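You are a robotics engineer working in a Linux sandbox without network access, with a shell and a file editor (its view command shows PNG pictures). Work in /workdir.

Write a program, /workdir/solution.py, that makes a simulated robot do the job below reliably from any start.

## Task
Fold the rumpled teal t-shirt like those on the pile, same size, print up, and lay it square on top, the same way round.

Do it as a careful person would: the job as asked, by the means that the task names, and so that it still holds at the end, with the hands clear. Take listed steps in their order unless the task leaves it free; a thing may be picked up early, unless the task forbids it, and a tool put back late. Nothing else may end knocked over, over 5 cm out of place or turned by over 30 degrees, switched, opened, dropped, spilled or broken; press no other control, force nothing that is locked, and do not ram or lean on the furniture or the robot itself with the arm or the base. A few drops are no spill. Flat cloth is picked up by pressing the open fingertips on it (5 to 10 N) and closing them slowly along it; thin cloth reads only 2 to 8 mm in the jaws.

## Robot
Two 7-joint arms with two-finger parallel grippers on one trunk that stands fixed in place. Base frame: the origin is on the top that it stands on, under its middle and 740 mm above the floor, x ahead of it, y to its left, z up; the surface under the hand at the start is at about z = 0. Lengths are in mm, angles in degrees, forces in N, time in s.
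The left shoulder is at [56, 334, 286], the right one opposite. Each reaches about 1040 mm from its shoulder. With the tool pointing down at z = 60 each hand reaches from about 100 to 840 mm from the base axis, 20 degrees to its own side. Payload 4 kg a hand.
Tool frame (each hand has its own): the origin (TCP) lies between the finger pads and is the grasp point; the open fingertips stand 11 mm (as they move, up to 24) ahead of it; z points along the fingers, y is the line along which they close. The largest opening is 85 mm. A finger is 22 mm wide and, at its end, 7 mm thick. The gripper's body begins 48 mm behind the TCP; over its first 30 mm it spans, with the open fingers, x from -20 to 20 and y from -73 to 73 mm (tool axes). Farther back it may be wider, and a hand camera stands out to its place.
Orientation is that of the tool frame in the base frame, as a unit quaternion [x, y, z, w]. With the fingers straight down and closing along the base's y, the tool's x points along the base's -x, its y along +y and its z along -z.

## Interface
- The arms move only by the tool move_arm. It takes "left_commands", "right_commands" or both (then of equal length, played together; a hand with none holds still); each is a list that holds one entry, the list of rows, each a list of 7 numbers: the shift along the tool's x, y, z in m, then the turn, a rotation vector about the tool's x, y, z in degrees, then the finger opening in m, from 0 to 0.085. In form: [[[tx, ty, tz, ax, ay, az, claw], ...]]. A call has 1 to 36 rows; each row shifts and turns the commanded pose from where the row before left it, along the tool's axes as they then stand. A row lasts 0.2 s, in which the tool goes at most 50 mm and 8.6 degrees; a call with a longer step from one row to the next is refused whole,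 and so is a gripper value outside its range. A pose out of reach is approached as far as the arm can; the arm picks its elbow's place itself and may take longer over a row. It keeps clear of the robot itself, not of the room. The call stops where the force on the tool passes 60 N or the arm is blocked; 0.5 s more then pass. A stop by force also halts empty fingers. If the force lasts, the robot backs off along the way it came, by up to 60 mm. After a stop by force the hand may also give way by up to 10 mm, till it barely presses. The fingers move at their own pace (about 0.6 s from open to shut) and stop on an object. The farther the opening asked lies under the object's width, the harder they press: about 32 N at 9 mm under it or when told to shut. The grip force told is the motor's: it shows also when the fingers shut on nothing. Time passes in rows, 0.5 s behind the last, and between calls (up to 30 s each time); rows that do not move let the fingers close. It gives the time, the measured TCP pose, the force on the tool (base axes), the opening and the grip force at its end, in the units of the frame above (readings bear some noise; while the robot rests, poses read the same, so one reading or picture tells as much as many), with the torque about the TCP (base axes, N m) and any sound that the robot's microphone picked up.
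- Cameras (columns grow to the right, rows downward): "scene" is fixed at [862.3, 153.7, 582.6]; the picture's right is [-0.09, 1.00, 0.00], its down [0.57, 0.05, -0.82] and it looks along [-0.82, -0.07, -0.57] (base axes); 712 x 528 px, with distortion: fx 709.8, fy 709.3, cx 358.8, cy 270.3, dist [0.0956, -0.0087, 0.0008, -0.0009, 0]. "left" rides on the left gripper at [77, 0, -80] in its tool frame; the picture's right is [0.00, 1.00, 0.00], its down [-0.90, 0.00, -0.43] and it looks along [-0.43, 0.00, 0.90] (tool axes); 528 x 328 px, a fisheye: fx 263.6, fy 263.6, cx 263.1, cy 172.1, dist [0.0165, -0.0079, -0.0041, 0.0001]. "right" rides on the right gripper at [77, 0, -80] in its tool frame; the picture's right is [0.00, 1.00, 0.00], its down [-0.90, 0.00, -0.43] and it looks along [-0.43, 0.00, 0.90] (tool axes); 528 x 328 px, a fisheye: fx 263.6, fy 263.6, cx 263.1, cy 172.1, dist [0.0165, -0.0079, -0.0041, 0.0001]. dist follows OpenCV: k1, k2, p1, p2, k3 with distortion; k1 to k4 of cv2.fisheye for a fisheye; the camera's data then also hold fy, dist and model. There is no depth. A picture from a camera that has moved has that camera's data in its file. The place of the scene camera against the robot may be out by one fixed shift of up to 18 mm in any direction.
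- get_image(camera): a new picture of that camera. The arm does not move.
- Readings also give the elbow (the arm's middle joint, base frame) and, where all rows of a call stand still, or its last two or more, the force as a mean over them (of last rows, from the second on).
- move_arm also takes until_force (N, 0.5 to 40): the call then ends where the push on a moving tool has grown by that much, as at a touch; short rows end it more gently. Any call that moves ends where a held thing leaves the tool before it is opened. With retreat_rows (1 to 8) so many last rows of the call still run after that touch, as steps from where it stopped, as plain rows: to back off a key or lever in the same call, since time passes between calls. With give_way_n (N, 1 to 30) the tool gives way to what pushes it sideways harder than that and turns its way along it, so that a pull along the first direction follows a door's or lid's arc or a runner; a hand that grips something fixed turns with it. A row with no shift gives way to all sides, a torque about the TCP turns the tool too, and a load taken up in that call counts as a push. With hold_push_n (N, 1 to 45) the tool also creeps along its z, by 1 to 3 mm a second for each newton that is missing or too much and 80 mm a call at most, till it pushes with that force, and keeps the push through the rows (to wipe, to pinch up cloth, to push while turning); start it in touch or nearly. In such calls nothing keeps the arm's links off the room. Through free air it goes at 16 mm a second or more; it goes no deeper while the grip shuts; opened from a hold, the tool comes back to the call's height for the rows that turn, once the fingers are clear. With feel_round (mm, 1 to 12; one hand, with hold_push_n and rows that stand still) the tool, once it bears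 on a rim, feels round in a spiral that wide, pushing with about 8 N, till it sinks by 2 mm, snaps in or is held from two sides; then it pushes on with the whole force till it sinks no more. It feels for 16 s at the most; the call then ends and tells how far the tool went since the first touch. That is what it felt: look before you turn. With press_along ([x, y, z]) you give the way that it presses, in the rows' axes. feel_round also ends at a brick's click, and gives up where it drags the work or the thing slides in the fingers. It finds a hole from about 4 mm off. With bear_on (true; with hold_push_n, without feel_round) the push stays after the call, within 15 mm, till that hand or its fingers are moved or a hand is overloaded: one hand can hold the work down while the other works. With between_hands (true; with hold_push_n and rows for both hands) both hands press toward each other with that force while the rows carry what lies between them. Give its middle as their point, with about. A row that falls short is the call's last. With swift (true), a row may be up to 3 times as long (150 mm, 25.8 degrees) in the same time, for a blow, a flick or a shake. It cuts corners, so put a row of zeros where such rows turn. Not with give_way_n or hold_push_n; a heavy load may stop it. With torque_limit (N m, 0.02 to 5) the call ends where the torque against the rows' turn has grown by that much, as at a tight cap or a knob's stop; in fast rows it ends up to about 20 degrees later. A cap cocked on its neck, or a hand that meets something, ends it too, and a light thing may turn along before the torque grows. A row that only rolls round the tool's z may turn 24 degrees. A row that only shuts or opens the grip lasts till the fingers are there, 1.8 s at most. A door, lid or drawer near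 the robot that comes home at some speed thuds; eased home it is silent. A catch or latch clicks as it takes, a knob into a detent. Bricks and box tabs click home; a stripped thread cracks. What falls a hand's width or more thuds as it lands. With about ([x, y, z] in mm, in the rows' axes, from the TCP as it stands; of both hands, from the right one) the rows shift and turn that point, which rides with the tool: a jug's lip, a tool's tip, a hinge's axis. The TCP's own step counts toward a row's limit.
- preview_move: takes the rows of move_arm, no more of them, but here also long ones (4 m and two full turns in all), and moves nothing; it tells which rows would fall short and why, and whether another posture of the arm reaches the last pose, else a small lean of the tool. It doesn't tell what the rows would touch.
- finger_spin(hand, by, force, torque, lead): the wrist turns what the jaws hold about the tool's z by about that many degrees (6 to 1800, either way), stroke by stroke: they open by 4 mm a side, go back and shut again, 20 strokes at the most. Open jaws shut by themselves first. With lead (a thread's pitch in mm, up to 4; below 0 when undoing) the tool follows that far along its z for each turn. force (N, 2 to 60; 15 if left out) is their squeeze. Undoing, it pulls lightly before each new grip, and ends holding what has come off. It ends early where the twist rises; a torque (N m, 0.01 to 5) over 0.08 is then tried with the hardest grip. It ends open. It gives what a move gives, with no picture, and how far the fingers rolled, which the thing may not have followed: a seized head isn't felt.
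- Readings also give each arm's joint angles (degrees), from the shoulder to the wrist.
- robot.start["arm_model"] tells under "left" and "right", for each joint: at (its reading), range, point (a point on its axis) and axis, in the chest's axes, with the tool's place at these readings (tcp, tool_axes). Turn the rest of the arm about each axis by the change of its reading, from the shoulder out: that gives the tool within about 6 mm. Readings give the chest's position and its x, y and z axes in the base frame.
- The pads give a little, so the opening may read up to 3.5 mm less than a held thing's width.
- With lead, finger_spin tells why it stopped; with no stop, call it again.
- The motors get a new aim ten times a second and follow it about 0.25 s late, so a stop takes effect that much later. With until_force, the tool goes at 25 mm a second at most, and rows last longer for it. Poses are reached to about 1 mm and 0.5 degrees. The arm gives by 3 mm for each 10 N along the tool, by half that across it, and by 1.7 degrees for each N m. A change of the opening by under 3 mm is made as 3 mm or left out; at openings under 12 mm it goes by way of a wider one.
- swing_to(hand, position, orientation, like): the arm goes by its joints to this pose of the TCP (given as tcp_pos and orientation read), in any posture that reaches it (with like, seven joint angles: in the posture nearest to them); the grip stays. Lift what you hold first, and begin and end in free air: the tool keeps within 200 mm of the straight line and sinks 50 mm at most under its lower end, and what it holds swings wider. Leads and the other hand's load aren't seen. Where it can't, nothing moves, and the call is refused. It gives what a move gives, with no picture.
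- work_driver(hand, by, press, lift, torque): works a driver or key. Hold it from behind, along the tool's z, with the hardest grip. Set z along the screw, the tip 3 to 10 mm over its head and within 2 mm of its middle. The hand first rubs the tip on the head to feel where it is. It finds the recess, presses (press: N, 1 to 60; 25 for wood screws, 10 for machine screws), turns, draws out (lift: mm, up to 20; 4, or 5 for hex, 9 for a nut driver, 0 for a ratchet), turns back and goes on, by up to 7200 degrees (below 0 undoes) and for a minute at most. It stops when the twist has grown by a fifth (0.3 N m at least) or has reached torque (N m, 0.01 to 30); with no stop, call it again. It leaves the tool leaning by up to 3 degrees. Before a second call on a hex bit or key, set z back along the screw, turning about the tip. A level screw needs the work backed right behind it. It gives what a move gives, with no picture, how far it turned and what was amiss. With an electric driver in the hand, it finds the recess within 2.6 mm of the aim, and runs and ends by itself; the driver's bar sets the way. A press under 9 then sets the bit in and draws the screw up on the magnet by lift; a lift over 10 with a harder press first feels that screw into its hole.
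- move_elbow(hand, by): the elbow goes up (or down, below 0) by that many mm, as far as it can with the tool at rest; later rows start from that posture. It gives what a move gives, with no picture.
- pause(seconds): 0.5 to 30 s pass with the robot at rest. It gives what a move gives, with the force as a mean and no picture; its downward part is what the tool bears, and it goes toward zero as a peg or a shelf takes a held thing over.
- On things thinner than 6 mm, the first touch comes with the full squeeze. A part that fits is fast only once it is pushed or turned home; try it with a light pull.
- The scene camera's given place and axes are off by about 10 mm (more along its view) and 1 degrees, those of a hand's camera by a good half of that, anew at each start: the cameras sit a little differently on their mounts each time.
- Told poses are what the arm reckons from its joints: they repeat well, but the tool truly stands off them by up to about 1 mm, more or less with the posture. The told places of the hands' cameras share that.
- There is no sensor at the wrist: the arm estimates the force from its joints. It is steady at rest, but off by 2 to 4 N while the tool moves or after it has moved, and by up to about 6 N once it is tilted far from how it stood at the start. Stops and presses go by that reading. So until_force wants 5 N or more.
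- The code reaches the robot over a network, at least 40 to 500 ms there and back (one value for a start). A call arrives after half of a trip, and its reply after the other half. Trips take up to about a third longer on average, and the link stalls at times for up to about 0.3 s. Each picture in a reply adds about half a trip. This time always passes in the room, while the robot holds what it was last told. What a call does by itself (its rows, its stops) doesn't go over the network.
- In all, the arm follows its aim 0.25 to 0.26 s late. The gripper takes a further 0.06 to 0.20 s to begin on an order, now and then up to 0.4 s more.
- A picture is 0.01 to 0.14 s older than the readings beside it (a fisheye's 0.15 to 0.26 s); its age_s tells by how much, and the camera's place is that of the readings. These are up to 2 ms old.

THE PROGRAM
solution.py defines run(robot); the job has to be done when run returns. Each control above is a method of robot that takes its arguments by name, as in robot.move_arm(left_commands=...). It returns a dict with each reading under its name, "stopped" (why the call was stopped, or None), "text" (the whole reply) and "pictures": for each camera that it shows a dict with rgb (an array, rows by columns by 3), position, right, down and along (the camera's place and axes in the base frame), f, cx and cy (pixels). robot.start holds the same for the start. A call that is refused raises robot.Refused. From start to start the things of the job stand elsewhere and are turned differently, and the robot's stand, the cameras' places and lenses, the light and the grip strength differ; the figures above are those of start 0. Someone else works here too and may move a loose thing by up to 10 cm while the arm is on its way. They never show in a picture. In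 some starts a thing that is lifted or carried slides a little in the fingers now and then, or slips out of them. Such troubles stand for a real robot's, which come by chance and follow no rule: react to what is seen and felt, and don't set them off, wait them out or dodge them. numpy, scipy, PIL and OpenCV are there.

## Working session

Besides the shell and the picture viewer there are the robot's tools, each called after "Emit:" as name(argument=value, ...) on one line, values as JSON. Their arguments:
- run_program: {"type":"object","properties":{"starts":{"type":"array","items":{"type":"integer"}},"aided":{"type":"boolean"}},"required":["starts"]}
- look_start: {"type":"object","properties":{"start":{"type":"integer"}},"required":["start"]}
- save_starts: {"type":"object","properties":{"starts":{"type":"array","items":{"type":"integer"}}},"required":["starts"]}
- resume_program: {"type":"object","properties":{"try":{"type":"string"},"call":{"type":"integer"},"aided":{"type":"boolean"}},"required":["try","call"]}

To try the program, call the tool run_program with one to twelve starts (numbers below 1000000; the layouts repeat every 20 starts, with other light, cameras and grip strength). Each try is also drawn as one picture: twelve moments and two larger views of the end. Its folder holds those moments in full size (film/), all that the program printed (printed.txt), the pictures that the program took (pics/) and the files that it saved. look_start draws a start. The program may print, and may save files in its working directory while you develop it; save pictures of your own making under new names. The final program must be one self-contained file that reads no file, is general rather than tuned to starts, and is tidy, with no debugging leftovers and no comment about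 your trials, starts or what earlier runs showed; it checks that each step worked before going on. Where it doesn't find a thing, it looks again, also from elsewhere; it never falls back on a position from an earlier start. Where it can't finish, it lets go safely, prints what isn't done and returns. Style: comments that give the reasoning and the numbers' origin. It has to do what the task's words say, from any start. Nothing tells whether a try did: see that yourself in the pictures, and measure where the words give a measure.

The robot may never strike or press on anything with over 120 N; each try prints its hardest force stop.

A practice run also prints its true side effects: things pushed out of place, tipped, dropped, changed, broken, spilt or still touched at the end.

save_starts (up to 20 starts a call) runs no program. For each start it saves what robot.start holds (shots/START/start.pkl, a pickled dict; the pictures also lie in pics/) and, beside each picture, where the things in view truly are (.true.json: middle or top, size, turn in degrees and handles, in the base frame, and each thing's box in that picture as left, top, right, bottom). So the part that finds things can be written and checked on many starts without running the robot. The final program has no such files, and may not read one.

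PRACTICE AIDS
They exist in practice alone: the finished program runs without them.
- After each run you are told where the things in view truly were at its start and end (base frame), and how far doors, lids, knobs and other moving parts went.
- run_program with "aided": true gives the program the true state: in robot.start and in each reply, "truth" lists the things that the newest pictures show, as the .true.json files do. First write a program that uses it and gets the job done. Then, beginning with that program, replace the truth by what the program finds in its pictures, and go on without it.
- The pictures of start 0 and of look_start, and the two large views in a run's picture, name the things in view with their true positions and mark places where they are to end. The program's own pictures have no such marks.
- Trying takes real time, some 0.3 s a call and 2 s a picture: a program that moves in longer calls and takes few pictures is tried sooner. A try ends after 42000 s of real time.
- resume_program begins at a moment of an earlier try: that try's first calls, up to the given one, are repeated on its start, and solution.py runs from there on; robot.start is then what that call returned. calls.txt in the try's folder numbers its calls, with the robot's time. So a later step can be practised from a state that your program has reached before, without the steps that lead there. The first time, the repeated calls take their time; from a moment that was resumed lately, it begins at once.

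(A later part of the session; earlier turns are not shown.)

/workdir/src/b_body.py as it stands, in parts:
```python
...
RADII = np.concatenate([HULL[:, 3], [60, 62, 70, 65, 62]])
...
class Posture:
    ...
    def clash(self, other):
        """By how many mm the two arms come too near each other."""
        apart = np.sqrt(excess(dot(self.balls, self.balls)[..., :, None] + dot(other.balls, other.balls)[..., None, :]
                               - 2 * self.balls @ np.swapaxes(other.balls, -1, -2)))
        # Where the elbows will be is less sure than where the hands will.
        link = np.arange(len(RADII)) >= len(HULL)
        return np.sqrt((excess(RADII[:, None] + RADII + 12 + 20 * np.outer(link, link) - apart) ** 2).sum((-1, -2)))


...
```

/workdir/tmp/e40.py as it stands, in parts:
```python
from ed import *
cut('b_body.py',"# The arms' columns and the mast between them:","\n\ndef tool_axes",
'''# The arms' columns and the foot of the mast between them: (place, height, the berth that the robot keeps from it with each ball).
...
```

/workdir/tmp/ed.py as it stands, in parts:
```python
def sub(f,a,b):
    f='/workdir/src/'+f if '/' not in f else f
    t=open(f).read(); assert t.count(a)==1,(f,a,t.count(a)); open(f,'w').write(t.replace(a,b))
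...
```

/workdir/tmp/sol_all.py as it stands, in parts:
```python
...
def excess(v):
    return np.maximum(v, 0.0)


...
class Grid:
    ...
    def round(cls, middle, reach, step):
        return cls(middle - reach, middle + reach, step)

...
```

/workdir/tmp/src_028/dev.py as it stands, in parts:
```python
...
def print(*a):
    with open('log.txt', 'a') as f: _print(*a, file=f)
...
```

```bash
cd /workdir && cat src/j_job.py
```

```text
# ---------------------------------------------------------------- the job

# One go at the job takes 10 to 15 minutes. For so many seconds a shirt that lies askew on the pile
# is taken off again; after so many the robot gives up.
TIME_FOR_CARE, TIME_IN_ALL = 3000.0, 5400.0
# Poses of the left hand, mirrored for the right one, from which the table is surveyed: x, y, z, heading, lean.
# Ahead, inward, outward, then two low ones: near and far views together tell a camera's shift from its turn.
LOOKOUTS = [(420, 230, 560, -20, 22), (330, 230, 540, -95, 22), (340, 480, 520, 70, 25), (330, 230, 300, -30, 25), (260, 300, 330, 40, 10)]
MORE_LOOKOUTS = [(520, 330, 460, 10, 25), (250, 560, 460, 110, 20), (380, 180, 450, -50, 10)]


class Job(Worker):
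    def __init__(self, robot):
        super().__init__(robot)
        # where: the shirt is expected there; levels: all readings of the pile's height; sites: the costs of those that were weighed.
        self.where, self.pattern, self.levels, self.sites = np.array([420.0, 0.0]), None, [], {}

    def spent(self):
        return self.arms.now["time_s"] - self.robot.start["time_s"]

    def haste(self):
        """Grows from 0 to 1 with the time spent. The more it is, the nearer to the task's limits the work may come."""
        return min(self.spent() / TIME_FOR_CARE, 1.0)

    def survey(self):
        """Look over the whole table, learn how the hand cameras sit, and find the pile and the shirt."""
        def poses(x, y, z, heading, lean):
            return {h: Pose(np.array([x, y * SIDE[h], z], float), heading * SIDE[h], toward(heading * SIDE[h]) * lean, 85.0) for h in HANDS}

        views = []
        for lookouts in (LOOKOUTS, MORE_LOOKOUTS):
            if not self.arms.swing(poses(400, 330, 480, 0, 22)):
                raise Trouble("the cameras can't be brought over the table")
            for lookout in lookouts:
                views += self.photos(poses(*lookout))
            for _ in range(2):
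                calibrate(views, self.mounts, Grid((-200, -700), (900, 700), 2.0))
            self.table = Table(views)
            found = [entry for piece in self.table.pieces for entry in [folded_shirt(views, piece.mean(0))] if entry[1] is not None]
            if found:
                break
        else:
            raise Trouble("no pile of folded shirts in sight")
        pile = max(found, key=lambda entry: entry[0])[1]
        self.table.mark(pile)
        self.levels.append(pile.top)
        self.where = next((piece.mean(0) for piece in self.table.pieces if pile.distance(piece.mean(0)) > 0), self.where)
        self.measure_pile()

    def measure_pile(self):
        """Look at the bare pile from near by."""
        middle = self.table.pile.origin
        views = self.look(middle, 480.0)
        self.levels.append(print_level(views, middle)[0])
        self.note_pile(folded_shirt(views, middle, float(np.median(self.levels)))[1], 30.0, 0.0)

    def note_pile(self, box, tolerance, least):
        """Take the box for the pile if it is of the pile's size, and so not run together with other cloth, and has moved by at least so much."""
        pile = self.table.pile
        if box is not None and max(abs(box.length - pile.length), abs(box.width - pile.width)) < tolerance:
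            if norm(box.corners() - pile.corners()).max() > least:
                print('PILE', box)
                self.table.mark(box)
                self.sites = {}

    def find(self, level=4.0):
        """Look at the shirt, and whether the pile is still in its place."""
        elsewhere = iter(np.array([(420.0, 0.0), (280.0, 480.0), (280.0, -480.0)]))
        for _ in range(6):
            views = self.look(self.where)
            self.note_pile(folded_shirt(views, self.table.pile.origin, self.table.pile.top)[1], 12.0, 20.0)
            sight = Sight(views, Grid.round(self.where, 560, 2.0), level, self.table.pile)
            # Even in a heap it covers 30000 square mm. What is much smaller is a part of it that hangs from the pile.
            pieces = [piece for piece in sight.pieces(12000) if (self.table.room(sight.grid.xy[piece]) > -10).mean() > 0.3]
            if pieces:
                cloth, aimed = Cloth(sight, pieces[0]), self.where
                self.where = cloth.middle
                if norm(cloth.middle - aimed) < 170:
                    return cloth
            elif (spot := next(elsewhere, None)) is not None:
                self.where = spot
            else:
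                break
        raise Lost("the shirt is not to be seen on the table")

    def begin(self, choices, tolerance=4.0):
        """The best plan for the choices that the arms can follow, with the hands at its beginning. None if there is none."""
        return next(filter(self.ready, plan_moves(choices, self.table, tolerance)[:2]), None)

    def begin_at(self, places, choices, tries):
        """The same at the first of the places where there is one, and that place."""
        for _, place in itertools.islice(places, tries):
            plan = self.begin(choices(place))
            if plan:
                return plan, place
        return None, None

    def draw_out(self, cloth):
        """Hang the shirt by one corner and trail it out on the table. What hung lowest is a true corner of it, and now lies farthest back."""
        corners = [*cloth.ends()] + [cloth.outermost(toward(way)) for way in range(0, 360, 45)]
        if len(self.released):
            corners.sort(key=lambda corner: -norm(corner - self.released).min())
        for corner in corners:
            bite = cloth.bite(corner, self.misses)
            if self.table.room(bite[0] + 45 * toward(bite[1])) < 3:
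                continue
            plan, lane = self.begin_at(lanes(self.table, cloth.middle), lambda lane: lay_grips(
                [bite], cloth.middle, [lane.origin], lane.heading, hang=510.0, drag=50.0, slack=20.0, gap=self.gap()), 6)
            if plan:
                self.where = lane.world((-220, 0))
                # The whole shirt hangs from one hand, and a single ply may slide out of it.
                return self.handle(plan, least=1.7 - 0.3 * min(self.misses, 3))
        raise Trouble("no end of the shirt is within reach")

    def take_off(self):
        """Pinch whatever lies on the pile, and trail it out on the table."""
        pile = self.table.pile
        if self.misses > 3:
            raise Hopeless("the shirt is neither on the table nor on the pile")
        for spot, turn in itertools.product(np.roll([(-40, 0), (0, 45), (0, -45), (50, 0)], -self.misses, 0), (180, 90)):
            plan, lane = self.begin_at(lanes(self.table, pile.origin), lambda lane: lay_grips(
                [(pile.world(spot), pile.heading + turn)], pile.origin, [lane.origin], lane.heading, hang=400.0, drag=50.0,
                base=pile.top + 8, slack=40.0, skew=100.0, gap=44.0), 6)
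            if plan:
                self.where = lane.world((-200, 0))
                return self.handle(plan)
        raise Hopeless("the shirt can't be taken off the pile")

    def gap(self):
        return 32.0 + 8 * min(self.misses, 2)

    def spread(self, cloth):
        """Lift the shirt by both ends and lay it down sideways: it then lies open but for one fold along that line."""
        bites = [cloth.bite(corner, self.misses) for corner in cloth.ends()]
        if min(self.table.room(pick + 45 * toward(out)) for pick, out in bites) < 3:
            return False
        half = min(norm(bites[0][0] - bites[1][0]), 450.0) / 2
        plan, place = self.begin_at(spreads(self.table, *cloth.ends()), lambda place: [
            choice for s in (1, -1) for choice in lay_grips(bites, cloth.middle, place.world([(0, s * half), (0, -s * half)]),
                                                            place.heading, hang=310.0, drag=35.0, slack=20.0, gap=self.gap(), wipe=0.0)], 12)
        if plan:
            self.where = place.world((-130, 0))
            self.handle(plan)
        return plan is not None

    def rated(self, sites, done):
        """The first few sites at which the next fold can be done, best first."""
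        found = []
        for count, (cost, site) in enumerate(itertools.islice(sites, 48)):
            key = (*site.origin, site.heading, *done)
            if key not in self.sites:
                self.sites[key] = site_cost(site, done, self.table, self.pattern)
            if np.isfinite(self.sites[key]):
                found.append((cost + 6 * self.sites[key], site))
            if len(found) >= (7 if count < 16 else 2):
                break
        return sorted(found, key=lambda entry: entry[0])

    def lay_flat(self, cloth, fit, side, to):
        """Lift the shirt by the sleeve and the hem of one side and trail it out where it is to be folded, with
        those corners on the side 'to' of it. If that is its other side, it has been turned over."""
        bites = [(pick, fit.place.heading + 90 * side) for pick in fit.side_picks(side)]
        if min(self.table.room(pick + 40 * toward(out), 25.0) for pick, out in bites) < 0:
            return False
        # A site that costs over 1000 is a hand's width short of room or reach. With one side folded in, the shirt needs 160 mm less.
        for tucked in ([], [to]):
            sites = self.rated(fold_sites(self.table, self.pattern, tucked, lambda place: 0.0, 45.0, to), tucked)
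            if sites and sites[0][0] < 1000:
                break
        plan, site = self.begin_at(sites, lambda site: self.pattern.lay(bites, cloth.middle, site, to, bool(tucked), self.gap()), 7)
        if plan:
            # How smooth it comes to lie depends on how the hands lean there. If it takes many lays, other sites get their turn.
            self.table.worn.append((site, 30.0))
            self.where = site.world((LENGTH / 2, 0))
            self.handle(plan)
            self.tucked = tucked
        return plan is not None

    def rub_any(self, options):
        """Do the first of these rubs that the arms can. False if there is none."""
        plan = next(filter(None, map(self.begin, options)), None)
        if plan:
            self.rub(plan)
        return plan is not None

    def open_up(self):
        """Work the shirt open till it lies flat and smooth, print down."""
        stroked, smoothings = 0, 0
        while self.spent() < TIME_IN_ALL:
            cloth = self.find()
            fit, flaps = cloth.fit(self.pattern.outline(self.tucked))[0], [self.pattern.flap(s) for s in self.tucked]
            print_up = len(cloth.ink) * cloth.grid.step ** 2 > 500
            misfits = {s: fit.side_misfits(s) for s in (1, -1) if s not in self.tucked}
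            whole = fit.stray < 2000 and fit.missing < 9000 and all(sleeve < 45 and hem < 26 for sleeve, hem in misfits.values())
            print('fit', round(fit.score), fit.place, 'stray', fit.stray, 'missing', fit.missing, np.round(list(misfits.values())).tolist(), print_up, 'area', cloth.area, 'len', norm(np.subtract(*cloth.ends())), 'ridges', fit.ridges(flaps)[0] if fit.score > 800 else '')
            try:
                if whole and not print_up:
                    area, ridge, across = fit.ridges(flaps)
                    # A pleat shows as a ridge. Cloth that is missing without one is folded under; half the collar makes 2000 square mm.
                    if area < 2500 + 250 * smoothings + 2000 * self.haste() and fit.missing < 900 + 600 * self.haste():
                        return fit
                    smoothings += 1
                    if area > 2500 and stroked < 5 and self.rub_any(strokes(cloth, ridge, across)):
                        stroked += 1
                        continue
                stroked = 0
                # The corners that were last held may have a tuck in them, which a pinch there would keep.
                sides = sorted((s for s in misfits if fit.score > 330 and misfits[s].max() < 52),
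                               key=lambda s: misfits[s].sum() + 40 * np.all(norm(fit.side_picks(s)[:, None] - self.released).min(1, initial=999) < 50))
                if any(self.lay_flat(cloth, fit, s, s * turn) for turn in ((-1, 1) if print_up else (1, -1)) for s in sides):
                    continue
                if len(self.released) != 1 or norm(np.subtract(*cloth.ends())) < 440 or not self.spread(cloth):
                    self.draw_out(cloth)
            except Trouble as trouble:
                print(trouble)
        raise Trouble("the shirt would not lie flat")

    def slide(self, fit, done):
        """Slide the shirt a little way, to where the hands can reach its next fold. Gives its new place."""
        marks = np.array([(0, 150), (0, -150), (LENGTH, 150), (LENGTH, -150)])

        def distance(place):
            moved = norm(place.world(marks) - fit.place.world(marks)).max(-1)
            return 0.7 * moved + 5 * excess(moved - 150) + 10 * excess(25 - moved)

        for _, site in self.rated(fold_sites(self.table, self.pattern, done, distance, 24.0), done):
            if self.rub_any(slides(self.pattern.outline(done), fit.place, site)):
                return site
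        raise Trouble("the hands can't reach the next fold")

    def can_carry(self, place):
        """Whether the arms could take the shirt to the pile once it is folded there."""
        plan = self.begin(self.pattern.carry(self.pattern.packet(place), self.table.pile), 7.0)
        if plan is None:
            self.table.worn.append((place, 300.0))
        return plan is not None

    def fold(self, fit):
        """Fold in both sides, then the hem up to the shoulders. Gives the shirt's place."""
        pattern, done = self.pattern, list(self.tucked)
        for _ in range(10):
            place, plan = fit.place, None
            try:
                for side in (s for s in (1, -1) if s not in done):
                    plan = self.begin(pattern.side_fold(place, side, fit.side_picks(side)), 6.0)
                    if plan:
                        self.handle(plan)
                        done.append(side)
                        break
                if not plan and len(done) == 2 and self.can_carry(place):
                    plan = self.begin(pattern.hem_fold(place, lambda across: fit.end(across, -1)), 6.0)
                    if plan:
                        self.handle(plan, pin=True, least=1.5)
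                        return place
                if not plan:
                    place = self.slide(fit, done)
            except Missed as missed:
                print(missed)
            self.where = place.world((LENGTH / 2, 0))
            fit = Fit(self.find(), pattern.outline(done), place)
            print('fold', done, round(fit.score), fit.place, 'stray', fit.stray, 'missing', fit.missing)
            if fit.stray > 1500 or fit.missing > 4000:
                raise Trouble("a side fold is not straight")
        raise Trouble("the folds did not come off")

    def see_packet(self, place):
        """Measure the folded shirt, and see that it is square and of the pile's size."""
        pile, self.where = self.table.pile, self.pattern.packet(place).origin
        cloth = self.find(10.0)
        fold, sides = cloth.askew(place.heading + 180), np.mean([cloth.askew(place.heading + turn) for turn in (90, -90)])
        # Both the fold and the sides have a say in how it hangs.
        frame = Place(place.origin, place.heading + (fold + sides) / 2)
        low, high = np.percentile(frame.local(cloth.edge), (4, 96), axis=0)
        packet = Box(frame.world((low + high) / 2), frame.heading, *(high - low), 20.0)
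        print('packet', packet, 'skew', round(fold, 1), round(sides, 1), 'hem', self.pattern.hem)
        if max(abs(packet.length - pile.length), abs(packet.width - pile.width)) > 20:
            raise Trouble("the folded shirt is not of the pile's size")
        if abs(fold - sides) > 5 + 6 * self.haste():
            raise Trouble("the folded shirt is not square")
        return packet

    def stack(self, place):
        """Carry the packet to the pile."""
        self.measure_pile()
        for _ in range(3):
            plan = self.begin(self.pattern.carry(self.see_packet(place), self.table.pile, self.misses), 10.0)
            if plan is None:
                self.table.worn.append((place, 300.0))
                raise Trouble("the hands can't carry the folded shirt to the pile")
            try:
                # The outer ply alone reads 3 mm, all plies read 7 to 8. With less than all, a flap slips out on the way.
                return self.handle(plan, pin=True, turn_back=True, least=6.7 - 0.6 * self.misses)
            except Missed as missed:
                print(missed)
        raise Trouble("the folded shirt can't be picked up")

    def check(self):
        """See that a print lies one shirt higher than before, and that all above the pile keeps to its edges."""
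        pile = self.table.pile
        self.where, views = pile.origin, self.look(pile.origin, 480.0)
        self.final = views
        level, agreement = print_level(views, pile.origin)
        grid = Grid.round(pile.origin, 260, 1.5)
        pieces = [grid.xy[piece] for piece in Sight(views, grid, pile.top + 14).pieces(15000) if pile.distance(grid.xy[piece].mean(0)) < 0]
        ink = grid.xy[Sight(views, grid, level).ink]
        if not pieces or not len(ink) or agreement < 0.6 or level < pile.top + 11:
            raise Trouble("the shirt does not lie print up on the pile")
        local, box = pile.local(pieces[0]), box_round(pieces[0])
        over = np.array([local.max(0), -local.min(0)]) - (pile.length / 2, pile.width / 2)
        filled = len(local) * grid.step ** 2 / (box.length * box.width)
        print('CHECK', level, round(agreement, 2), over.ravel(), round(filled, 3), round(wrap(box.heading - pile.heading, 90), 1), pile.local(ink.mean(0)))
        # The task allows 25 mm at the edges and 15 for what sticks out; the views are good to about 5.
        haste = self.haste()
        if (np.abs(over).max() > 14 + 10 * haste or abs(pile.local(ink.mean(0))[1]) > 14 + 8 * haste
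                or filled < 0.895 - 0.04 * haste or abs(wrap(box.heading - pile.heading, 90)) > 4 + 4 * haste):
            raise Askew("the shirt does not lie square on the pile")

    def do(self):
        self.survey()
        failure = None
        while self.spent() < (TIME_FOR_CARE if isinstance(failure, Askew) else TIME_IN_ALL):
            try:
                if isinstance(failure, Lost):
                    self.take_off()
                self.pattern = Pattern(self.table.pile)
                self.stack(self.fold(self.open_up()))
                return self.check()
            except (Trouble, self.robot.Refused) as trouble:
                print(trouble)
                failure = trouble
        raise Hopeless(f"the time is up, and {failure}")


def run(robot):
    job = Job(robot)
    try:
        job.do()
        print("The shirt lies folded on the pile.")
    except (Hopeless, Trouble, robot.Refused) as trouble:
        print("Not done:", trouble)
    finally:
        job.retire()
```

```bash
cd /workdir && cat tmp/t39.py tmp/t15.py tmp/sm.sh tmp/ed.py tmp/mk.sh; ls runs | tail -5; ls runs/030* | head -20
```

```text
import sys,re; sys.path.insert(0,'/workdir/tmp')
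from t28 import *
np.set_printoptions(linewidth=200)
j=mk(18); T=j.table; T.mark(S.Box(np.array([-84.,193.]),-118.54,223.3,186.3,57.)); P=S.Pattern(T.pile)
def one(site):
    place=S.Place(np.array(site[:2],float),site[2]); out=f'{site}'
    for p in S.plan_moves(P.carry(P.packet(place),T.pile),T,12.)[:1]:
        out+=f' cost {p.cost:.0f} {list(p.turns.items())}\n   '
        for k in range(8,18):
            a,b=(p.poses[h][k].posture(h).balls for h in S.HANDS); d=S.norm(a[:,None]-b)-S.RADII[:,None]-S.RADII
            o=np.argsort(d,axis=None)[:3]; out+=f' {k}:'+','.join(f'{i//16}-{i%16}={d.flat[i]:.0f}' for i in o)
        out+='\n    '+' '.join(f'{k}:'+'/'.join(f'{p.poses[h][k].heading:.0f}{p.poses[h][k].lean}' for h in S.HANDS) for k in range(11,16))
    return out
print('\n'.join(Pool(2).map(one,[(284,-336,66),(300,-384,78),(332,-416,96),(414,-285,114)],1)))
# tables for all layouts, with sites
import sys; sys.path.insert(0,'/workdir/tmp')
from load import *; import time
from multiprocessing import Pool
S=source(); np.set_printoptions(precision=0,suppress=True,legacy='1.25')
M=pickle.load(open('/workdir/tmp/mounts.pkl','rb')); P=pickle.load(open('/workdir/tmp/piles.pkl','rb'))
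def mk(i):
    j=S.Job.__new__(S.Job); j.mounts=M[i]['mounts']; j.table=S.Table([S.View(p[0],p[1],j.mounts[p[0]]) for p in hand_pics(survey_dir(i))])
    j.table.mark(S.Box(**P[i])); j.pattern=S.Pattern(j.table.pile); j.sites={}; j.released=np.zeros((0,2)); j.misses=0; return j
def one(i):
    j=mk(i); T=j.table; g=T.grid; im=np.dstack([(T.room(g.xy)>0)*120]*3).astype(np.uint8); im[T.from_fixtures<0]=(255,0,0); out=f'{i}'; t=time.time()
    for side,col in ((1,(0,255,0)),(-1,(0,128,255))):
        ss=j.rated(S.fold_sites(T,j.pattern,[],lambda p:0.,45.,side),[]); out+=f' | {len(ss)}'
        for c,site in ss[:1]:
            cv2.polylines(im,[g.cell(site.world(S.OUTLINE)).astype(np.int32)],True,col,1); out+=f' {c:.0f} {site.origin} {site.heading:.0f} {j.sites[(*site.origin,site.heading)]:.0f}'
    c,p=next(S.spreads(T,np.array([0,1.]),np.zeros(2))); cv2.polylines(im,[g.cell(p.world([(0,220),(0,-220),(-290,0)])).astype(np.int32)],True,(255,255,0),1); out+=f' | spread {c:.0f}'
    c,p=next(S.lanes(T,np.array([350,0.]))); cv2.polylines(im,[g.cell(p.world([(-30,15),(0,0),(-480,0)])).astype(np.int32)],False,(255,0,255),1); out+=f' lane {c:.0f} t {time.time()-t:.0f}'
    im=north(im[110:490,160:450]); cv2.putText(im,str(i),(5,35),0,1.0,(0,255,255),2); return im,out
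if __name__=='__main__':
    R=Pool(2).map(one,[int(a) for a in sys.argv[1:]] or range(20),1); print('\n'.join(r[1] for r in R)); ims=[r[0] for r in R]
    while len(ims)%5: ims.append(ims[0]*0)
    cv2.imwrite('/workdir/tmp/sites.png',np.vstack([np.hstack(ims[r:r+5]) for r in range(0,len(ims),5)]))
# one line per look: bash tmp/sm.sh RUN START...
r=$1; shift
W=230 bash /workdir/tmp/lg.sh $r "$@" | grep -v '^PILE' | sed -E 's/^fit ([0-9]+) .*stray ([0-9]+) missing ([0-9]+) (.*) (True|False) area ([0-9]*)[0-9]{3} len ([0-9]+)[.0-9]* ridges ?(.*)/fit \1 s\2 m\3 \4 \5 A\6 L\7 R\8/; s/^fit (-?[0-9]{1,3}) s[0-9]+ m[0-9]{5} .* (True|False) (A[0-9]+ L[0-9]+) R[0-9]*$/f\1/; s/ \[\[.*\]\] False A[0-9]+ L[0-9]+//; s/ \[\[.*\]\] True A[0-9]+ L[0-9]+/ UP/; s/^HANDLE ([a-z_]*) call ([0-9]*) .*/>\1@\2/; s/^fold (\[.*\]) ([0-9]+) .*stray/fold\1 \2 s/; s/packet Box.*length=([0-9]+)[.0-9]*, width=([0-9]+).*skew (.*) hem.*/packet \1x\2 skew \3/; s/, /,/g; s/ +/ /g; s/ missing / m/; s/ REFUSED swing_to.*/refused/; s/^TRUTH.*corners/T/' | tr '\n' ' ' | sed 's/ ==/\n==/g; s/\(refused \)\+/ref /g'; echo
def sub(f,a,b):
    f='/workdir/src/'+f if '/' not in f else f
    t=open(f).read(); assert t.count(a)==1,(f,a,t.count(a)); open(f,'w').write(t.replace(a,b))
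def cut(f,a,b,new):
    f='/workdir/src/'+f if '/' not in f else f
    t=open(f).read(); i=t.index(a); j=t.index(b,i) if b else len(t); open(f,'w').write(t[:i]+new+t[j:])
cat src/[a-y]_*.py src/dev.py "$@" > solution.py; date
028_start95
028_start98
029_start38
030_start38
030_start58
runs/030_start38:
calls.txt
film
film.png
log.txt
pics
printed.txt
solution.py

runs/030_start58:
calls.txt
film
film.png
log.txt
pics
printed.txt
solution.py
```

```bash
cd /workdir && export OMP_NUM_THREADS=1 && grep -h PLAN runs/030_start38/log.txt runs/030_start58/log.txt | cut -c1-260; cat tmp/t28.py | head -20; (cd tmp; time python t39.py)
```

```text
PLAN (284, -336, 66) 10 3.4 {'left': -3, 'right': -3} True [] l H-31 L[10.  4.] @10 L[  5. -13.] r H-30 L[-2. 20.] @10 L[-40. -22.]
PLAN (284, -336, 66) 16 5.3 {'left': -3, 'right': -1} True [('left', 8, " the robot's body", 39.0), ('right', 9, ' the other arm', 66.0)] l H-33 L[12. -3.] @10 L[ 20. -20.] r H157 L[-15.  27.] @10 L[-45. -18.]
PLAN (284, -336, 66) 17 2.5 {'right': -3, 'left': -3} False [] r H-28 L[-6.  8.] @10 L[-21.  -6.] l H-30 L[-22.  31.] @10 L[-58. -18.]
PLAN (300, -384, 78) 13 3.3 {'left': -3, 'right': -3} True [] l H-33 L[12.  8.] @10 L[-17.  -6.] r H-30 L[-0. 19.] @10 L[-44. -21.]
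PLAN (300, -384, 78) 15 2.5 {'right': -3, 'left': -3} False [] r H-28 L[-6.  7.] @10 L[-23.  -5.] l H-30 L[-21.  31.] @10 L[-52. -18.]
PLAN (300, -384, 78) 20 5.6 {'left': -3, 'right': -1} True [('left', 18, ' (1 is at the shoulder)', 81.0), ('right', 12, ' the other arm', 10.0)] l H-34 L[16. -2.] @10 L[ 14. -15.] r H162 L[-15.  27.] @10 L[-44. -21.] [127. 109. 119.  97.  84. 151.  32.  35.  
PLAN (332, -416, 96) 13 3.2 {'left': -3, 'right': -3} True [] l H-33 L[13. 10.] @10 L[-18.  -5.] r H-30 L[-2. 20.] @10 L[-46. -21.]
PLAN (332, -416, 96) 13 3.3 {'right': -3, 'left': -3} False [] r H-28 L[-7.  9.] @10 L[-24.  -4.] l H-29 L[-22.  31.] @10 L[-55. -19.]
PLAN (332, -416, 96) 32 6.8 {'right': -3, 'left': -5} True [('left', 9, ' the other arm', 88.0), ('right', 9, ' the other arm', 123.0)] r H-31 L[-5.  5.] @10 L[-21.  -6.] l H-197 L[-22.  32.] @10 L[-48. -19.]
PLAN (414, -285, 114) 11 4.3 {'left': -3, 'right': -3} True [('left', 13, ' the other arm', 39.0)] l H-29 L[10.  3.] @10 L[  3. -14.] r H-29 L[ 0. 19.] @10 L[-40. -23.]
PLAN (414, -285, 114) 11 1.7 {'right': -3, 'left': -3} True [('left', 10, ' the other arm', 68.0), ('right', 8, ' the other arm', 31.0)] r H-28 L[-5.  7.] @10 L[-21.  -6.] l H-31 L[-19.  28.] @10 L[-56. -16.]
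PLAN (414, -285, 114) 15 8.1 {'left': -5, 'right': -3} True [('left', 8, " the robot's body", 17.0)] l H-208 L[11.  2.] @10 L[  7. -16.] r H-28 L[ 9. 15.] @10 L[-31. -24.]
PLAN (590, -355, 148) 10 2.0 {'right': -3, 'left': -3} True [('left', 10, ' the other arm', 123.0), ('right', 9, ' the other arm', 135.0)] r H-29 L[-5.  6.] @10 L[-21.  -6.] l H-31 L[-19.  29.] @10 L[-48. -18.]
PLAN (590, -355, 148) 22 4.7 {'right': -3, 'left': -5} True [('right', 9, ' the other arm', 104.0)] r H-35 L[-5.  4.] @10 L[-19.  -8.] l H-198 L[-25.  31.] @10 L[-51. -20.]
PLAN (204, -288, 354) 14 4.4 {'left': -7, 'right': -7} True [] l H-33 L[13.  9.] @10 L[-18.  -5.] r H-29 L[-3. 20.] @10 L[-47. -20.]
PLAN (204, -288, 354) 44 10.6 {'left': -7, 'right': -5} True [('left', 18, ' (1 is at the shoulder)', 72.0), ('right', 10, " the robot's body", 7.0)] l H-33 L[16.  2.] @10 L[ 16. -12.] r H161 L[-17.  26.] @10 L[-44. -21.] [128. 109. 121.  99.  87. 155.  34.  4
PLAN (188, -64, 312) 44 10.3 {'left': -7, 'right': -5} True [('left', 13, ' the other arm', 20.0), ('right', 10, " the robot's body", 6.0)] l H-33 L[17.  2.] @10 L[ 14. -13.] r H161 L[-15.  27.] @10 L[-42. -22.]
PLAN (284, -336, 66) 10 2.5 {'left': -3, 'right': -3} True [('left', 13, ' the other arm', 21.0), ('right', 13, ' the other arm', 19.0)] l H-31 L[11.  1.] @10 L[  7. -14.] r H-33 L[-6. 19.] @10 L[-42. -23.]
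PLAN (284, -336, 66) 17 2.2 {'right': -3, 'left': -3} False [] r H-30 L[-5.  7.] @10 L[-22.  -5.] l H-33 L[-19.  27.] @10 L[-54. -17.]
PLAN (284, -336, 66) 22 7.1 {'left': -3, 'right': -1} True [('left', 8, " the robot's body", 33.0), ('right', 18, ' the other arm', 79.0)] l H-33 L[14. -3.] @10 L[ 13. -18.] r H160 L[-15.  27.] @10 L[-53. -19.] [ 51.  95.  38. 106.  58.  99.  79.  58.  62.  69
PLAN (300, -384, 78) 14 4.5 {'left': -3, 'right': -3} True [('left', 14, ' the other arm', 43.0)] l H-33 L[12.  7.] @10 L[  3. -12.] r H-30 L[-3. 18.] @10 L[-43. -22.]
PLAN (300, -384, 78) 15 2.0 {'right': -3, 'left': -3} False [] r H-28 L[-4.  7.] @10 L[-22.  -5.] l H-32 L[-18.  27.] @10 L[-51. -18.]
PLAN (300, -384, 78) 27 8.9 {'left': -3, 'right': -1} True [('left', 8, " the robot's body", 10.0), ('right', 13, ' the other arm', 52.0)] l H-36 L[17. -1.] @10 L[ 11. -15.] r H156 L[-15.  27.] @10 L[-44. -22.]
PLAN (332, -416, 96) 15 2.8 {'left': -3, 'right': -3} True [] l H-35 L[13. 11.] @10 L[-17.  -6.] r H-32 L[-5. 19.] @10 L[-51. -21.]
PLAN (332, -416, 96) 18 5.8 {'right': -3, 'left': -3} False [] r H-28 L[-8. 15.] @10 L[-24.  -5.] l H-30 L[-22.  31.] @10 L[-56. -20.]
PLAN (332, -416, 96) 32 3.9 {'right': -3, 'left': -5} True [('left', 10, ' the other arm', 116.0), ('right', 9, ' the other arm', 136.0)] r H-33 L[-4.  5.] @10 L[-22.  -6.] l H-198 L[-24.  29.] @10 L[-52. -20.]
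PLAN (414, -285, 114) 11 3.4 {'left': -3, 'right': -3} True [('right', 13, ' the other arm', 9.0)] l H-30 L[11.  2.] @10 L[  4. -14.] r H-31 L[-4. 19.] @10 L[-43. -23.]
PLAN (414, -285, 114) 13 1.9 {'right': -3, 'left': -3} True [('left', 9, ' the other arm', 119.0), ('right', 8, ' the other arm', 21.0)] r H-34 L[-5.  5.] @10 L[-21.  -6.] l H-32 L[-19.  27.] @10 L[-62. -18.]
PLAN (414, -285, 114) 18 9.0 {'left': -5, 'right': -3} True [] l H-209 L[12.  2.] @10 L[  7. -16.] r H-29 L[ 8. 15.] @10 L[-34. -24.]
PLAN (590, -355, 148) 24 8.6 {'right': -3, 'left': -3} True [('left', 10, ' the other arm', 126.0), ('right', 8, ' the other arm', 18.0)] r H-39 L[-9. 17.] @10 L[-24.  -7.] l H-27 L[-22.  32.] @10 L[-53. -21.]
PLAN (590, -355, 148) 24 4.3 {'right': -3, 'left': -5} True [('left', 9, ' the other arm', 108.0), ('right', 9, ' the other arm', 135.0)] r H-33 L[-4.  5.] @10 L[-20.  -7.] l H-198 L[-23.  30.] @10 L[-52. -20.]
PLAN (204, -288, 354) 27 9.8 {'left': -7, 'right': -7} True [] l H-31 L[13.  8.] @10 L[-18.  -4.] r H-30 L[ 2. 19.] @10 L[-43. -20.]
# replay recorded looks: which lays can be planned
import sys; sys.path.insert(0,'/workdir/tmp')
from t15 import *
import types
def cloth(run,k):
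    d=pickle.load(open(f'/workdir/runs/{run}/o{k:02d}.pkl','rb')); n=d['shape'][0]*d['shape'][1]
    g=S.Grid(d['low'],d['low']+2*np.array(d['shape'][::-1])-1,2.0); u=lambda a:np.unpackbits(a)[:n].reshape(d['shape'])>0
    return S.Cloth(types.SimpleNamespace(grid=g,ink=u(d['ink']),views=[]),u(d['mask']))
NAMES='near far rad straight bend roll twist hit'.split()
def why(plan):
    o=''
    for h,ps in plan.poses.items():
        f=np.array([p.posture(h).faults(plan.table) for p in ps]); k=np.unravel_index(f.argmax(),f.shape)
        if f.max()>3: o+=f' {h[0]}:{NAMES[k[1]]}@{k[0]}={f.max():.0f}'
    if len(plan.poses)==2:
        c=[a.posture('left').clash(b.posture('right')) for a,b in zip(plan.poses['left'],plan.poses['right'])]
        if max(c)>3: o+=f' clash@{np.argmax(c)}={max(c):.0f}'
    return o
def one(a):
    lay,run,k=a
(284, -336, 66) cost 11 [('left', -3), ('right', -3)]
    8:6-2=58,6-0=76,6-4=83 9:15-9=31,15-8=34,15-10=50 10:15-10=60,6-2=63,15-9=70 11:15-10=46,6-2=58,15-9=65 12:15-10=23,15-9=43,6-2=53 13:15-10=13,15-9=31,6-2=50 14:15-10=22,15-9=37,6-2=48 15:6-5=36,6-4=39,15-10=46 16:6-5=28,6-4=33,7-5=47 17:6-5=28,6-4=33,7-5=47
    11:-42[  3. -17.]/-61[-40. -22.] 12:-42[ -1. -19.]/-55[-39. -21.] 13:-41[ -1. -17.]/-49[-33. -14.] 14:-38[  3. -11.]/-43[-23.  -3.] 15:-34[ 7. -4.]/-37[-13.   8.]
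(300, -384, 78) cost 14 [('left', -3), ('right', -3)]
    8:6-2=57,6-0=74,6-4=83 9:15-9=40,15-8=41,15-10=58 10:6-2=59,15-10=64,6-0=72 11:15-10=51,6-2=55,15-9=69 12:15-10=24,15-9=44,6-2=52 13:15-10=12,15-9=30,6-2=49 14:15-10=21,15-9=37,6-2=46 15:6-5=34,6-4=36,15-10=43 16:6-5=23,6-4=27,7-5=38 17:6-5=23,6-4=27,7-5=38
    11:-47[ -1. -17.]/-59[-40. -21.] 12:-50[ -4. -22.]/-53[-37. -19.] 13:-48[ -3. -20.]/-47[-31. -13.] 14:-43[  2. -10.]/-41[-22.  -2.] 15:-38[ 7. -1.]/-36[-12.   8.]
(332, -416, 96) cost 15 [('left', -3), ('right', -3)]
    8:6-2=14,6-0=17,7-2=37 9:6-0=12,6-2=20,7-2=36 10:6-2=24,6-0=26,7-2=50 11:6-2=31,6-0=41,6-4=61 12:15-10=27,6-2=44,15-9=48 13:15-10=12,15-9=30,6-2=48 14:15-10=20,15-9=36,6-2=45 15:6-5=36,6-4=37,15-10=42 16:6-5=23,6-4=27,7-5=37 17:6-5=23,6-4=27,7-5=37
    11:-45[-13. -13.]/-60[-45. -20.] 12:-47[ -8. -20.]/-54[-40. -20.] 13:-47[ -3. -19.]/-48[-33. -14.] 14:-42[  2. -10.]/-43[-23.  -3.] 15:-38[7. 0.]/-37[-13.   8.]
(414, -285, 114) cost 11 [('left', -3), ('right', -3)]
    8:6-2=57,15-5=72,6-0=77 9:15-9=26,15-8=32,15-10=43 10:6-2=57,15-10=58,14-10=69 11:15-10=46,6-2=53,15-9=65 12:15-10=25,15-9=44,6-2=49 13:15-10=15,15-9=33,6-2=47 14:15-10=23,15-9=38,6-2=48 15:6-5=37,6-4=40,15-10=46 16:6-5=30,6-4=35,7-5=50 17:6-5=30,6-4=35,7-5=50
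    11:-38[  2. -16.]/-62[-40. -22.] 12:-39[ -1. -18.]/-56[-39. -20.] 13:-38[ -0. -16.]/-50[-33. -14.] 14:-35[  3. -10.]/-44[-24.  -3.] 15:-33[ 7. -4.]/-37[-14.   8.]
real	0m6.554s
user	0m10.560s
sys	0m0.194s
```

```bash
cd /workdir/tmp && export OMP_NUM_THREADS=1 && cat > e41.py <<'E'
from ed import *
sub('b_body.py','''        return np.sqrt((excess(RADII[:, None] + RADII + 12 + 20 * np.outer(link, link) - apart) ** 2).sum((-1, -2)))''',
'''        return np.sqrt((excess(RADII[:, None] + RADII + 12 + 22 * (link[:, None] | link) - apart) ** 2).sum((-1, -2)))''')
E
python e41.py && time python t39.py
```

```text
(284, -336, 66) cost 13 [('left', -3), ('right', -3)]
    8:6-2=58,6-0=79,6-4=82 9:15-9=40,15-8=41,15-10=60 10:6-2=56,6-0=72,15-10=73 11:6-2=49,15-10=67,6-0=69 12:6-2=44,15-10=47,6-4=61 13:15-10=34,6-2=42,15-9=47 14:15-10=36,6-2=41,6-4=42 15:6-5=33,6-4=34,6-2=42 16:6-5=22,6-4=26,7-5=36 17:6-5=22,6-4=26,7-5=36
    11:-37[  1. -17.]/-67[-40. -17.] 12:-40[ -3. -20.]/-61[-36. -14.] 13:-40[ -3. -17.]/-54[-30.  -8.] 14:-37[ 2. -9.]/-47[-21.   1.] 15:-34[ 6. -1.]/-39[-12.  10.]
(300, -384, 78) cost 17 [('left', -3), ('right', -3)]
    8:6-2=18,6-0=20,7-2=44 9:6-0=11,6-2=25,7-2=40 10:6-0=26,6-2=26,7-2=51 11:6-2=32,6-0=41,6-4=62 12:6-2=44,15-10=51,6-0=62 13:15-10=33,15-9=47,6-2=48 14:15-10=36,6-2=43,6-4=46 15:6-4=35,6-5=35,6-2=40 16:6-5=22,6-4=24,7-5=33 17:6-5=22,6-4=24,7-5=33
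    11:-46[-14. -13.]/-65[-45. -16.] 12:-50[ -9. -21.]/-60[-38. -13.] 13:-50[ -4. -20.]/-53[-29.  -8.] 14:-44[ 2. -9.]/-46[-20.   1.] 15:-39[7. 1.]/-39[-12.  10.]
(332, -416, 96) cost 18 [('right', -3), ('left', -3)]
    8:2-6=16,0-6=17,15-4=33 9:2-6=29,0-6=35,15-7=36 10:2-6=40,0-6=46,2-7=57 11:2-6=55,0-6=57,4-6=65 12:15-10=67,0-6=69,2-6=71 13:15-10=51,14-11=64,15-11=66 14:15-10=36,0-6=52,1-6=56 15:15-10=34,0-6=37,2-6=42 16:0-6=24,5-7=28,2-6=30 17:0-6=24,5-7=28,2-6=30
    11:-65[-55. -11.]/4[-19. -12.] 12:-61[-50.  -3.]/-0[-15. -18.] 13:-56[-45.   4.]/-6[-12. -16.] 14:-48[-41.  11.]/-14[-11.  -4.] 15:-40[-36.  17.]/-22[-10.   7.]
(414, -285, 114) cost 11 [('left', -3), ('right', -3)]
    8:15-5=81,6-2=85,15-4=93 9:15-8=53,15-9=59,15-5=67 10:6-2=73,15-10=80,15-9=84 11:6-2=55,15-10=70,6-0=75 12:6-2=39,15-10=48,6-4=52 13:15-10=34,6-2=35,6-4=39 14:15-10=36,6-4=36,6-5=38 15:6-5=30,6-4=33,7-5=45 16:6-5=25,6-4=30,7-5=43 17:6-5=25,6-4=30,7-5=43
    11:-29[  5. -17.]/-68[-39. -17.] 12:-30[ -2. -16.]/-61[-33. -13.] 13:-30[ -3. -13.]/-54[-27.  -7.] 14:-30[ 2. -8.]/-47[-19.   1.] 15:-30[ 6. -2.]/-40[-11.  10.]
real	0m7.759s
user	0m13.181s
sys	0m0.184s
```

```bash
cd /workdir && export OMP_NUM_THREADS=1 && cat > tmp/t40.py <<'E'
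import glob,re,ast,numpy as np,collections
R=collections.defaultdict(list)
for f in sorted(glob.glob('runs/02[2468]_*/log.txt')):
    for l in open(f):
        m=re.match(r'HANDLE (\w+) call \d+ (\S+) (\S+) (\{.*\})',l)
        if m:
            d=ast.literal_eval(m[4])
            if len(d)==2:
                o=[]
                for k in (0,1):
                    v=np.subtract(d['left'][k][:2],d['right'][k][:2]); o.append(abs((np.degrees(np.arctan2(v[1],v[0]))-90+180)%360-180))
                R[m[1]].append((round(max(o)),round(o[0]),round(o[1]),f[5:17]))
for k,v in R.items():
    v.sort(reverse=True); print(k,len(v),v[:6])
E
python tmp/t40.py; bash tmp/mk.sh dev/x7.py
```

```text
spread 156 [(90, 90, 42, '026_start47/'), (87, 87, 42, '026_start52/'), (64, 64, 42, '024_start32/'), (56, 56, 36, '028_start78/'), (55, 55, 36, '028_start58/'), (53, 53, 36, '028_start98/')]
lay_flat 203 [(174, 47, 174, '026_start46/'), (168, 42, 168, '024_start50/'), (168, 24, 168, '024_start31/'), (157, 157, 18, '026_start54/'), (157, 157, 6, '026_start46/'), (155, 155, 24, '028_start78/')]
stroke 177 [(135, 134, 135, '022_start22/'), (132, 132, 132, '022_start22/'), (131, 131, 131, '022_start23/'), (131, 131, 131, '022_start22/'), (128, 128, 128, '028_start75/'), (127, 127, 127, '022_start22/')]
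fold 193 [(135, 102, 135, '026_start49/'), (134, 102, 134, '022_start29/'), (129, 95, 129, '022_start26/'), (127, 98, 127, '022_start30/'), (127, 95, 127, '024_start50/'), (126, 95, 126, '026_start52/')]
stack 56 [(145, 145, 48, '022_start23/'), (124, 124, 45, '024_start32/'), (119, 46, 119, '024_start24/'), (119, 28, 119, '024_start24/'), (108, 108, 28, '024_start42/'), (103, 103, 27, '022_start22/')]
slide 63 [(125, 125, 122, '028_start78/'), (124, 115, 124, '028_start58/'), (122, 122, 122, '028_start98/'), (121, 121, 94, '028_start98/'), (116, 115, 116, '022_start26/'), (109, 109, 91, '028_start78/')]
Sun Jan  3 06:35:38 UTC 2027
```

Emit:
run_program(starts=[38,58], aided=true)

```text
start 38: the program ran to its end; ended at 268 s after 105 calls; force stops 0; side effects: none; picture: runs/031_start38/film.png
truly, at the start (base frame, mm): toddler t-shirt middle [210.0, 70.0, 26.0], its own corners (two of the hem, then the upper outer ends) [[191.0, 70.0, 1.0], [243.0, 29.0, 1.0], [276.0, 3.0, 5.0], [122.0, 116.0, 1.0]], the middle of its top edge [251.0, -37.0, 1.0], 24% lying open
truly, at the end (base frame, mm): toddler t-shirt middle [210.0, 70.0, 26.0], its own corners (two of the hem, then the upper outer ends) [[191.0, 70.0, 1.0], [243.0, 29.0, 1.0], [276.0, 3.0, 5.0], [122.0, 116.0, 1.0]], the middle of its top edge [251.0, -37.0, 1.0], 24% lying open

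start 58: the program ran to its end; ended at 288 s after 107 calls; force stops 0; side effects: none; picture: runs/031_start58/film.png
truly, at the start (base frame, mm): toddler t-shirt middle [210.0, 70.0, 26.0], its own corners (two of the hem, then the upper outer ends) [[191.0, 70.0, 1.0], [243.0, 29.0, 1.0], [276.0, 3.0, 5.0], [122.0, 116.0, 1.0]], the middle of its top edge [251.0, -37.0, 1.0], 24% lying open
truly, at the end (base frame, mm): toddler t-shirt middle [210.0, 70.0, 26.0], its own corners (two of the hem, then the upper outer ends) [[191.0, 70.0, 1.0], [243.0, 29.0, 1.0], [276.0, 3.0, 5.0], [122.0, 116.0, 1.0]], the middle of its top edge [251.0, -37.0, 1.0], 24% lying open
```

```bash
cd /workdir && grep -h PLAN runs/031_start38/log.txt runs/031_start58/log.txt | cut -c1-150
```

```text
PLAN (284, -336, 66) 17 5.5 {'left': -3, 'right': -1} True [('left', 8, " the robot's body", 43.0), ('right', 9, ' the other arm', 60.0)] l H-34 L[13.
PLAN (284, -336, 66) 22 6.7 {'left': -3, 'right': -3} True [] l H-30 L[14. 12.] @10 L[-17.  -5.] r H-29 L[ 0. 19.] @10 L[-43. -20.]
PLAN (284, -336, 66) 25 10.6 {'left': -5, 'right': -3} True [('left', 8, " the robot's body", 33.0)] l H-208 L[12.  2.] @10 L[  9. -14.] r H-28 L[ 7. 
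PLAN (300, -384, 78) 15 3.2 {'left': -3, 'right': -3} True [] l H-33 L[12. 10.] @10 L[-17.  -5.] r H-31 L[-1. 19.] @10 L[-47. -18.]
PLAN (300, -384, 78) 18 3.0 {'right': -3, 'left': -3} False [] r H-28 L[-4.  7.] @10 L[-24.  -4.] l H-31 L[-19.  29.] @10 L[-58. -19.]
PLAN (300, -384, 78) 19 5.6 {'left': -3, 'right': -1} True [('left', 9, ' the other arm', 19.0), ('right', 9, ' the other arm', 46.0)] l H-35 L[14. -1
PLAN (332, -416, 96) 16 1.8 {'right': -3, 'left': -3} False [] r H-24 L[-8. 14.] @10 L[-21.  -7.] l H-32 L[-33.  24.] @10 L[-64. -19.]
PLAN (332, -416, 96) 22 5.3 {'left': -3, 'right': -3} True [] l H-34 L[12. 16.] @10 L[ 10. -13.] r H-31 L[-2. 19.] @10 L[-41. -20.]
PLAN (332, -416, 96) 30 5.4 {'right': -3, 'left': -5} False [] r H-34 L[-5.  5.] @10 L[-22.  -5.] l H-196 L[-31.  27.] @10 L[-55. -20.]
PLAN (414, -285, 114) 9 2.8 {'left': -5, 'right': -3} True [('left', 8, " the robot's body", 30.0)] l H-208 L[11. -1.] @10 L[ 11. -16.] r H-31 L[ 7. 1
PLAN (414, -285, 114) 13 1.6 {'right': -3, 'left': -3} True [('right', 8, ' the other arm', 19.0)] r H-29 L[-8. 13.] @10 L[-22.  -5.] l H-31 L[-29.  2
PLAN (414, -285, 114) 13 6.4 {'left': -3, 'right': -3} True [('left', 8, " the robot's body", 29.0)] l H-29 L[11.  3.] @10 L[  9. -15.] r H-29 L[ 1. 1
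PLAN (590, -355, 148) 18 2.2 {'right': -3, 'left': -3} True [('right', 8, ' the other arm', 8.0)] r H-32 L[-10.  24.] @10 L[-21.  -6.] l H-31 L[-32.  
PLAN (590, -355, 148) 33 9.5 {'right': -3, 'left': -5} True [('left', 10, " the robot's body", 11.0), ('right', 10, " the robot's body", 86.0)] r H-33
PLAN (204, -288, 354) 45 10.9 {'left': -7, 'right': -5} True [('left', 9, " the robot's body", 150.0), ('right', 10, " the robot's body", 7.0)] l H-32
PLAN (188, -64, 312) 41 6.3 {'left': -7, 'right': -5} True [] l H-12 L[ 30. -47.] @10 L[-23.  -2.] r H160 L[-15.  27.] @10 L[-50. -19.]
PLAN (284, -336, 66) 13 3.5 {'left': -3, 'right': -3} True [('left', 8, " the robot's body", 36.0)] l H-31 L[12.  8.] @10 L[  6. -16.] r H-32 L[-3. 18
PLAN (284, -336, 66) 15 2.6 {'left': -3, 'right': -1} True [('left', 8, " the robot's body", 32.0), ('right', 9, ' the other arm', 13.0)] l H-34 L[12.
PLAN (284, -336, 66) 19 2.2 {'right': -3, 'left': -3} False [] r H-30 L[-4.  6.] @10 L[-21.  -6.] l H-32 L[-22.  26.] @10 L[-64. -19.]
PLAN (300, -384, 78) 18 3.6 {'left': -3, 'right': -3} True [] l H-34 L[13. 11.] @10 L[-18.  -6.] r H-32 L[-3. 18.] @10 L[-53. -18.]
PLAN (300, -384, 78) 18 2.1 {'left': -3, 'right': -1} True [] l H-35 L[12. -3.] @10 L[ 12. -16.] r H155 L[-15.  26.] @10 L[-50. -16.]
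PLAN (300, -384, 78) 20 3.1 {'right': -3, 'left': -3} False [] r H-30 L[-3.  6.] @10 L[-22.  -5.] l H-35 L[-18.  27.] @10 L[-57. -19.]
PLAN (332, -416, 96) 19 2.7 {'right': -3, 'left': -3} True [('right', 8, ' the other arm', 15.0)] r H-22 L[-10.  21.] @10 L[-22.  -5.] l H-31 L[-29.  
PLAN (332, -416, 96) 26 6.0 {'left': -3, 'right': -3} True [] l H-34 L[13. 14.] @10 L[ 11. -14.] r H-31 L[-1. 18.] @10 L[-42. -19.]
PLAN (332, -416, 96) 34 6.0 {'right': -3, 'left': -5} True [] r H-35 L[-4.  6.] @10 L[-21.  -6.] l H-195 L[-30.  27.] @10 L[-56. -20.]
PLAN (414, -285, 114) 11 3.0 {'left': -3, 'right': -3} True [('left', 8, " the robot's body", 59.0), ('right', 10, ' the other arm', 85.0)] l H-29 L[1
PLAN (414, -285, 114) 12 4.0 {'left': -5, 'right': -3} True [('left', 8, " the robot's body", 30.0)] l H-209 L[12.  0.] @10 L[ 10. -17.] r H-32 L[ 7. 
PLAN (414, -285, 114) 13 1.6 {'right': -3, 'left': -3} True [('right', 8, ' the other arm', 29.0)] r H-30 L[-7.  9.] @10 L[-20.  -7.] l H-33 L[-31.  2
PLAN (590, -355, 148) 16 2.1 {'right': -3, 'left': -3} True [] r H-31 L[-9. 16.] @10 L[-22.  -5.] l H-32 L[-31.  24.] @10 L[-59. -20.]
PLAN (590, -355, 148) 27 4.4 {'right': -3, 'left': -5} True [] r H-37 L[-4.  5.] @10 L[-21.  -6.] l H-194 L[-28.  25.] @10 L[-55. -21.]
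PLAN (204, -288, 354) 22 7.6 {'left': -7, 'right': -7} True [] l H-32 L[13.  8.] @10 L[-18.  -4.] r H-30 L[-1. 21.] @10 L[-48. -19.]
PLAN (188, -64, 312) 51 8.4 {'left': -7, 'right': -5} True [] l H-11 L[ 30. -46.] @10 L[-16.  -4.] r H159 L[-15.  27.] @10 L[-53. -19.]
```

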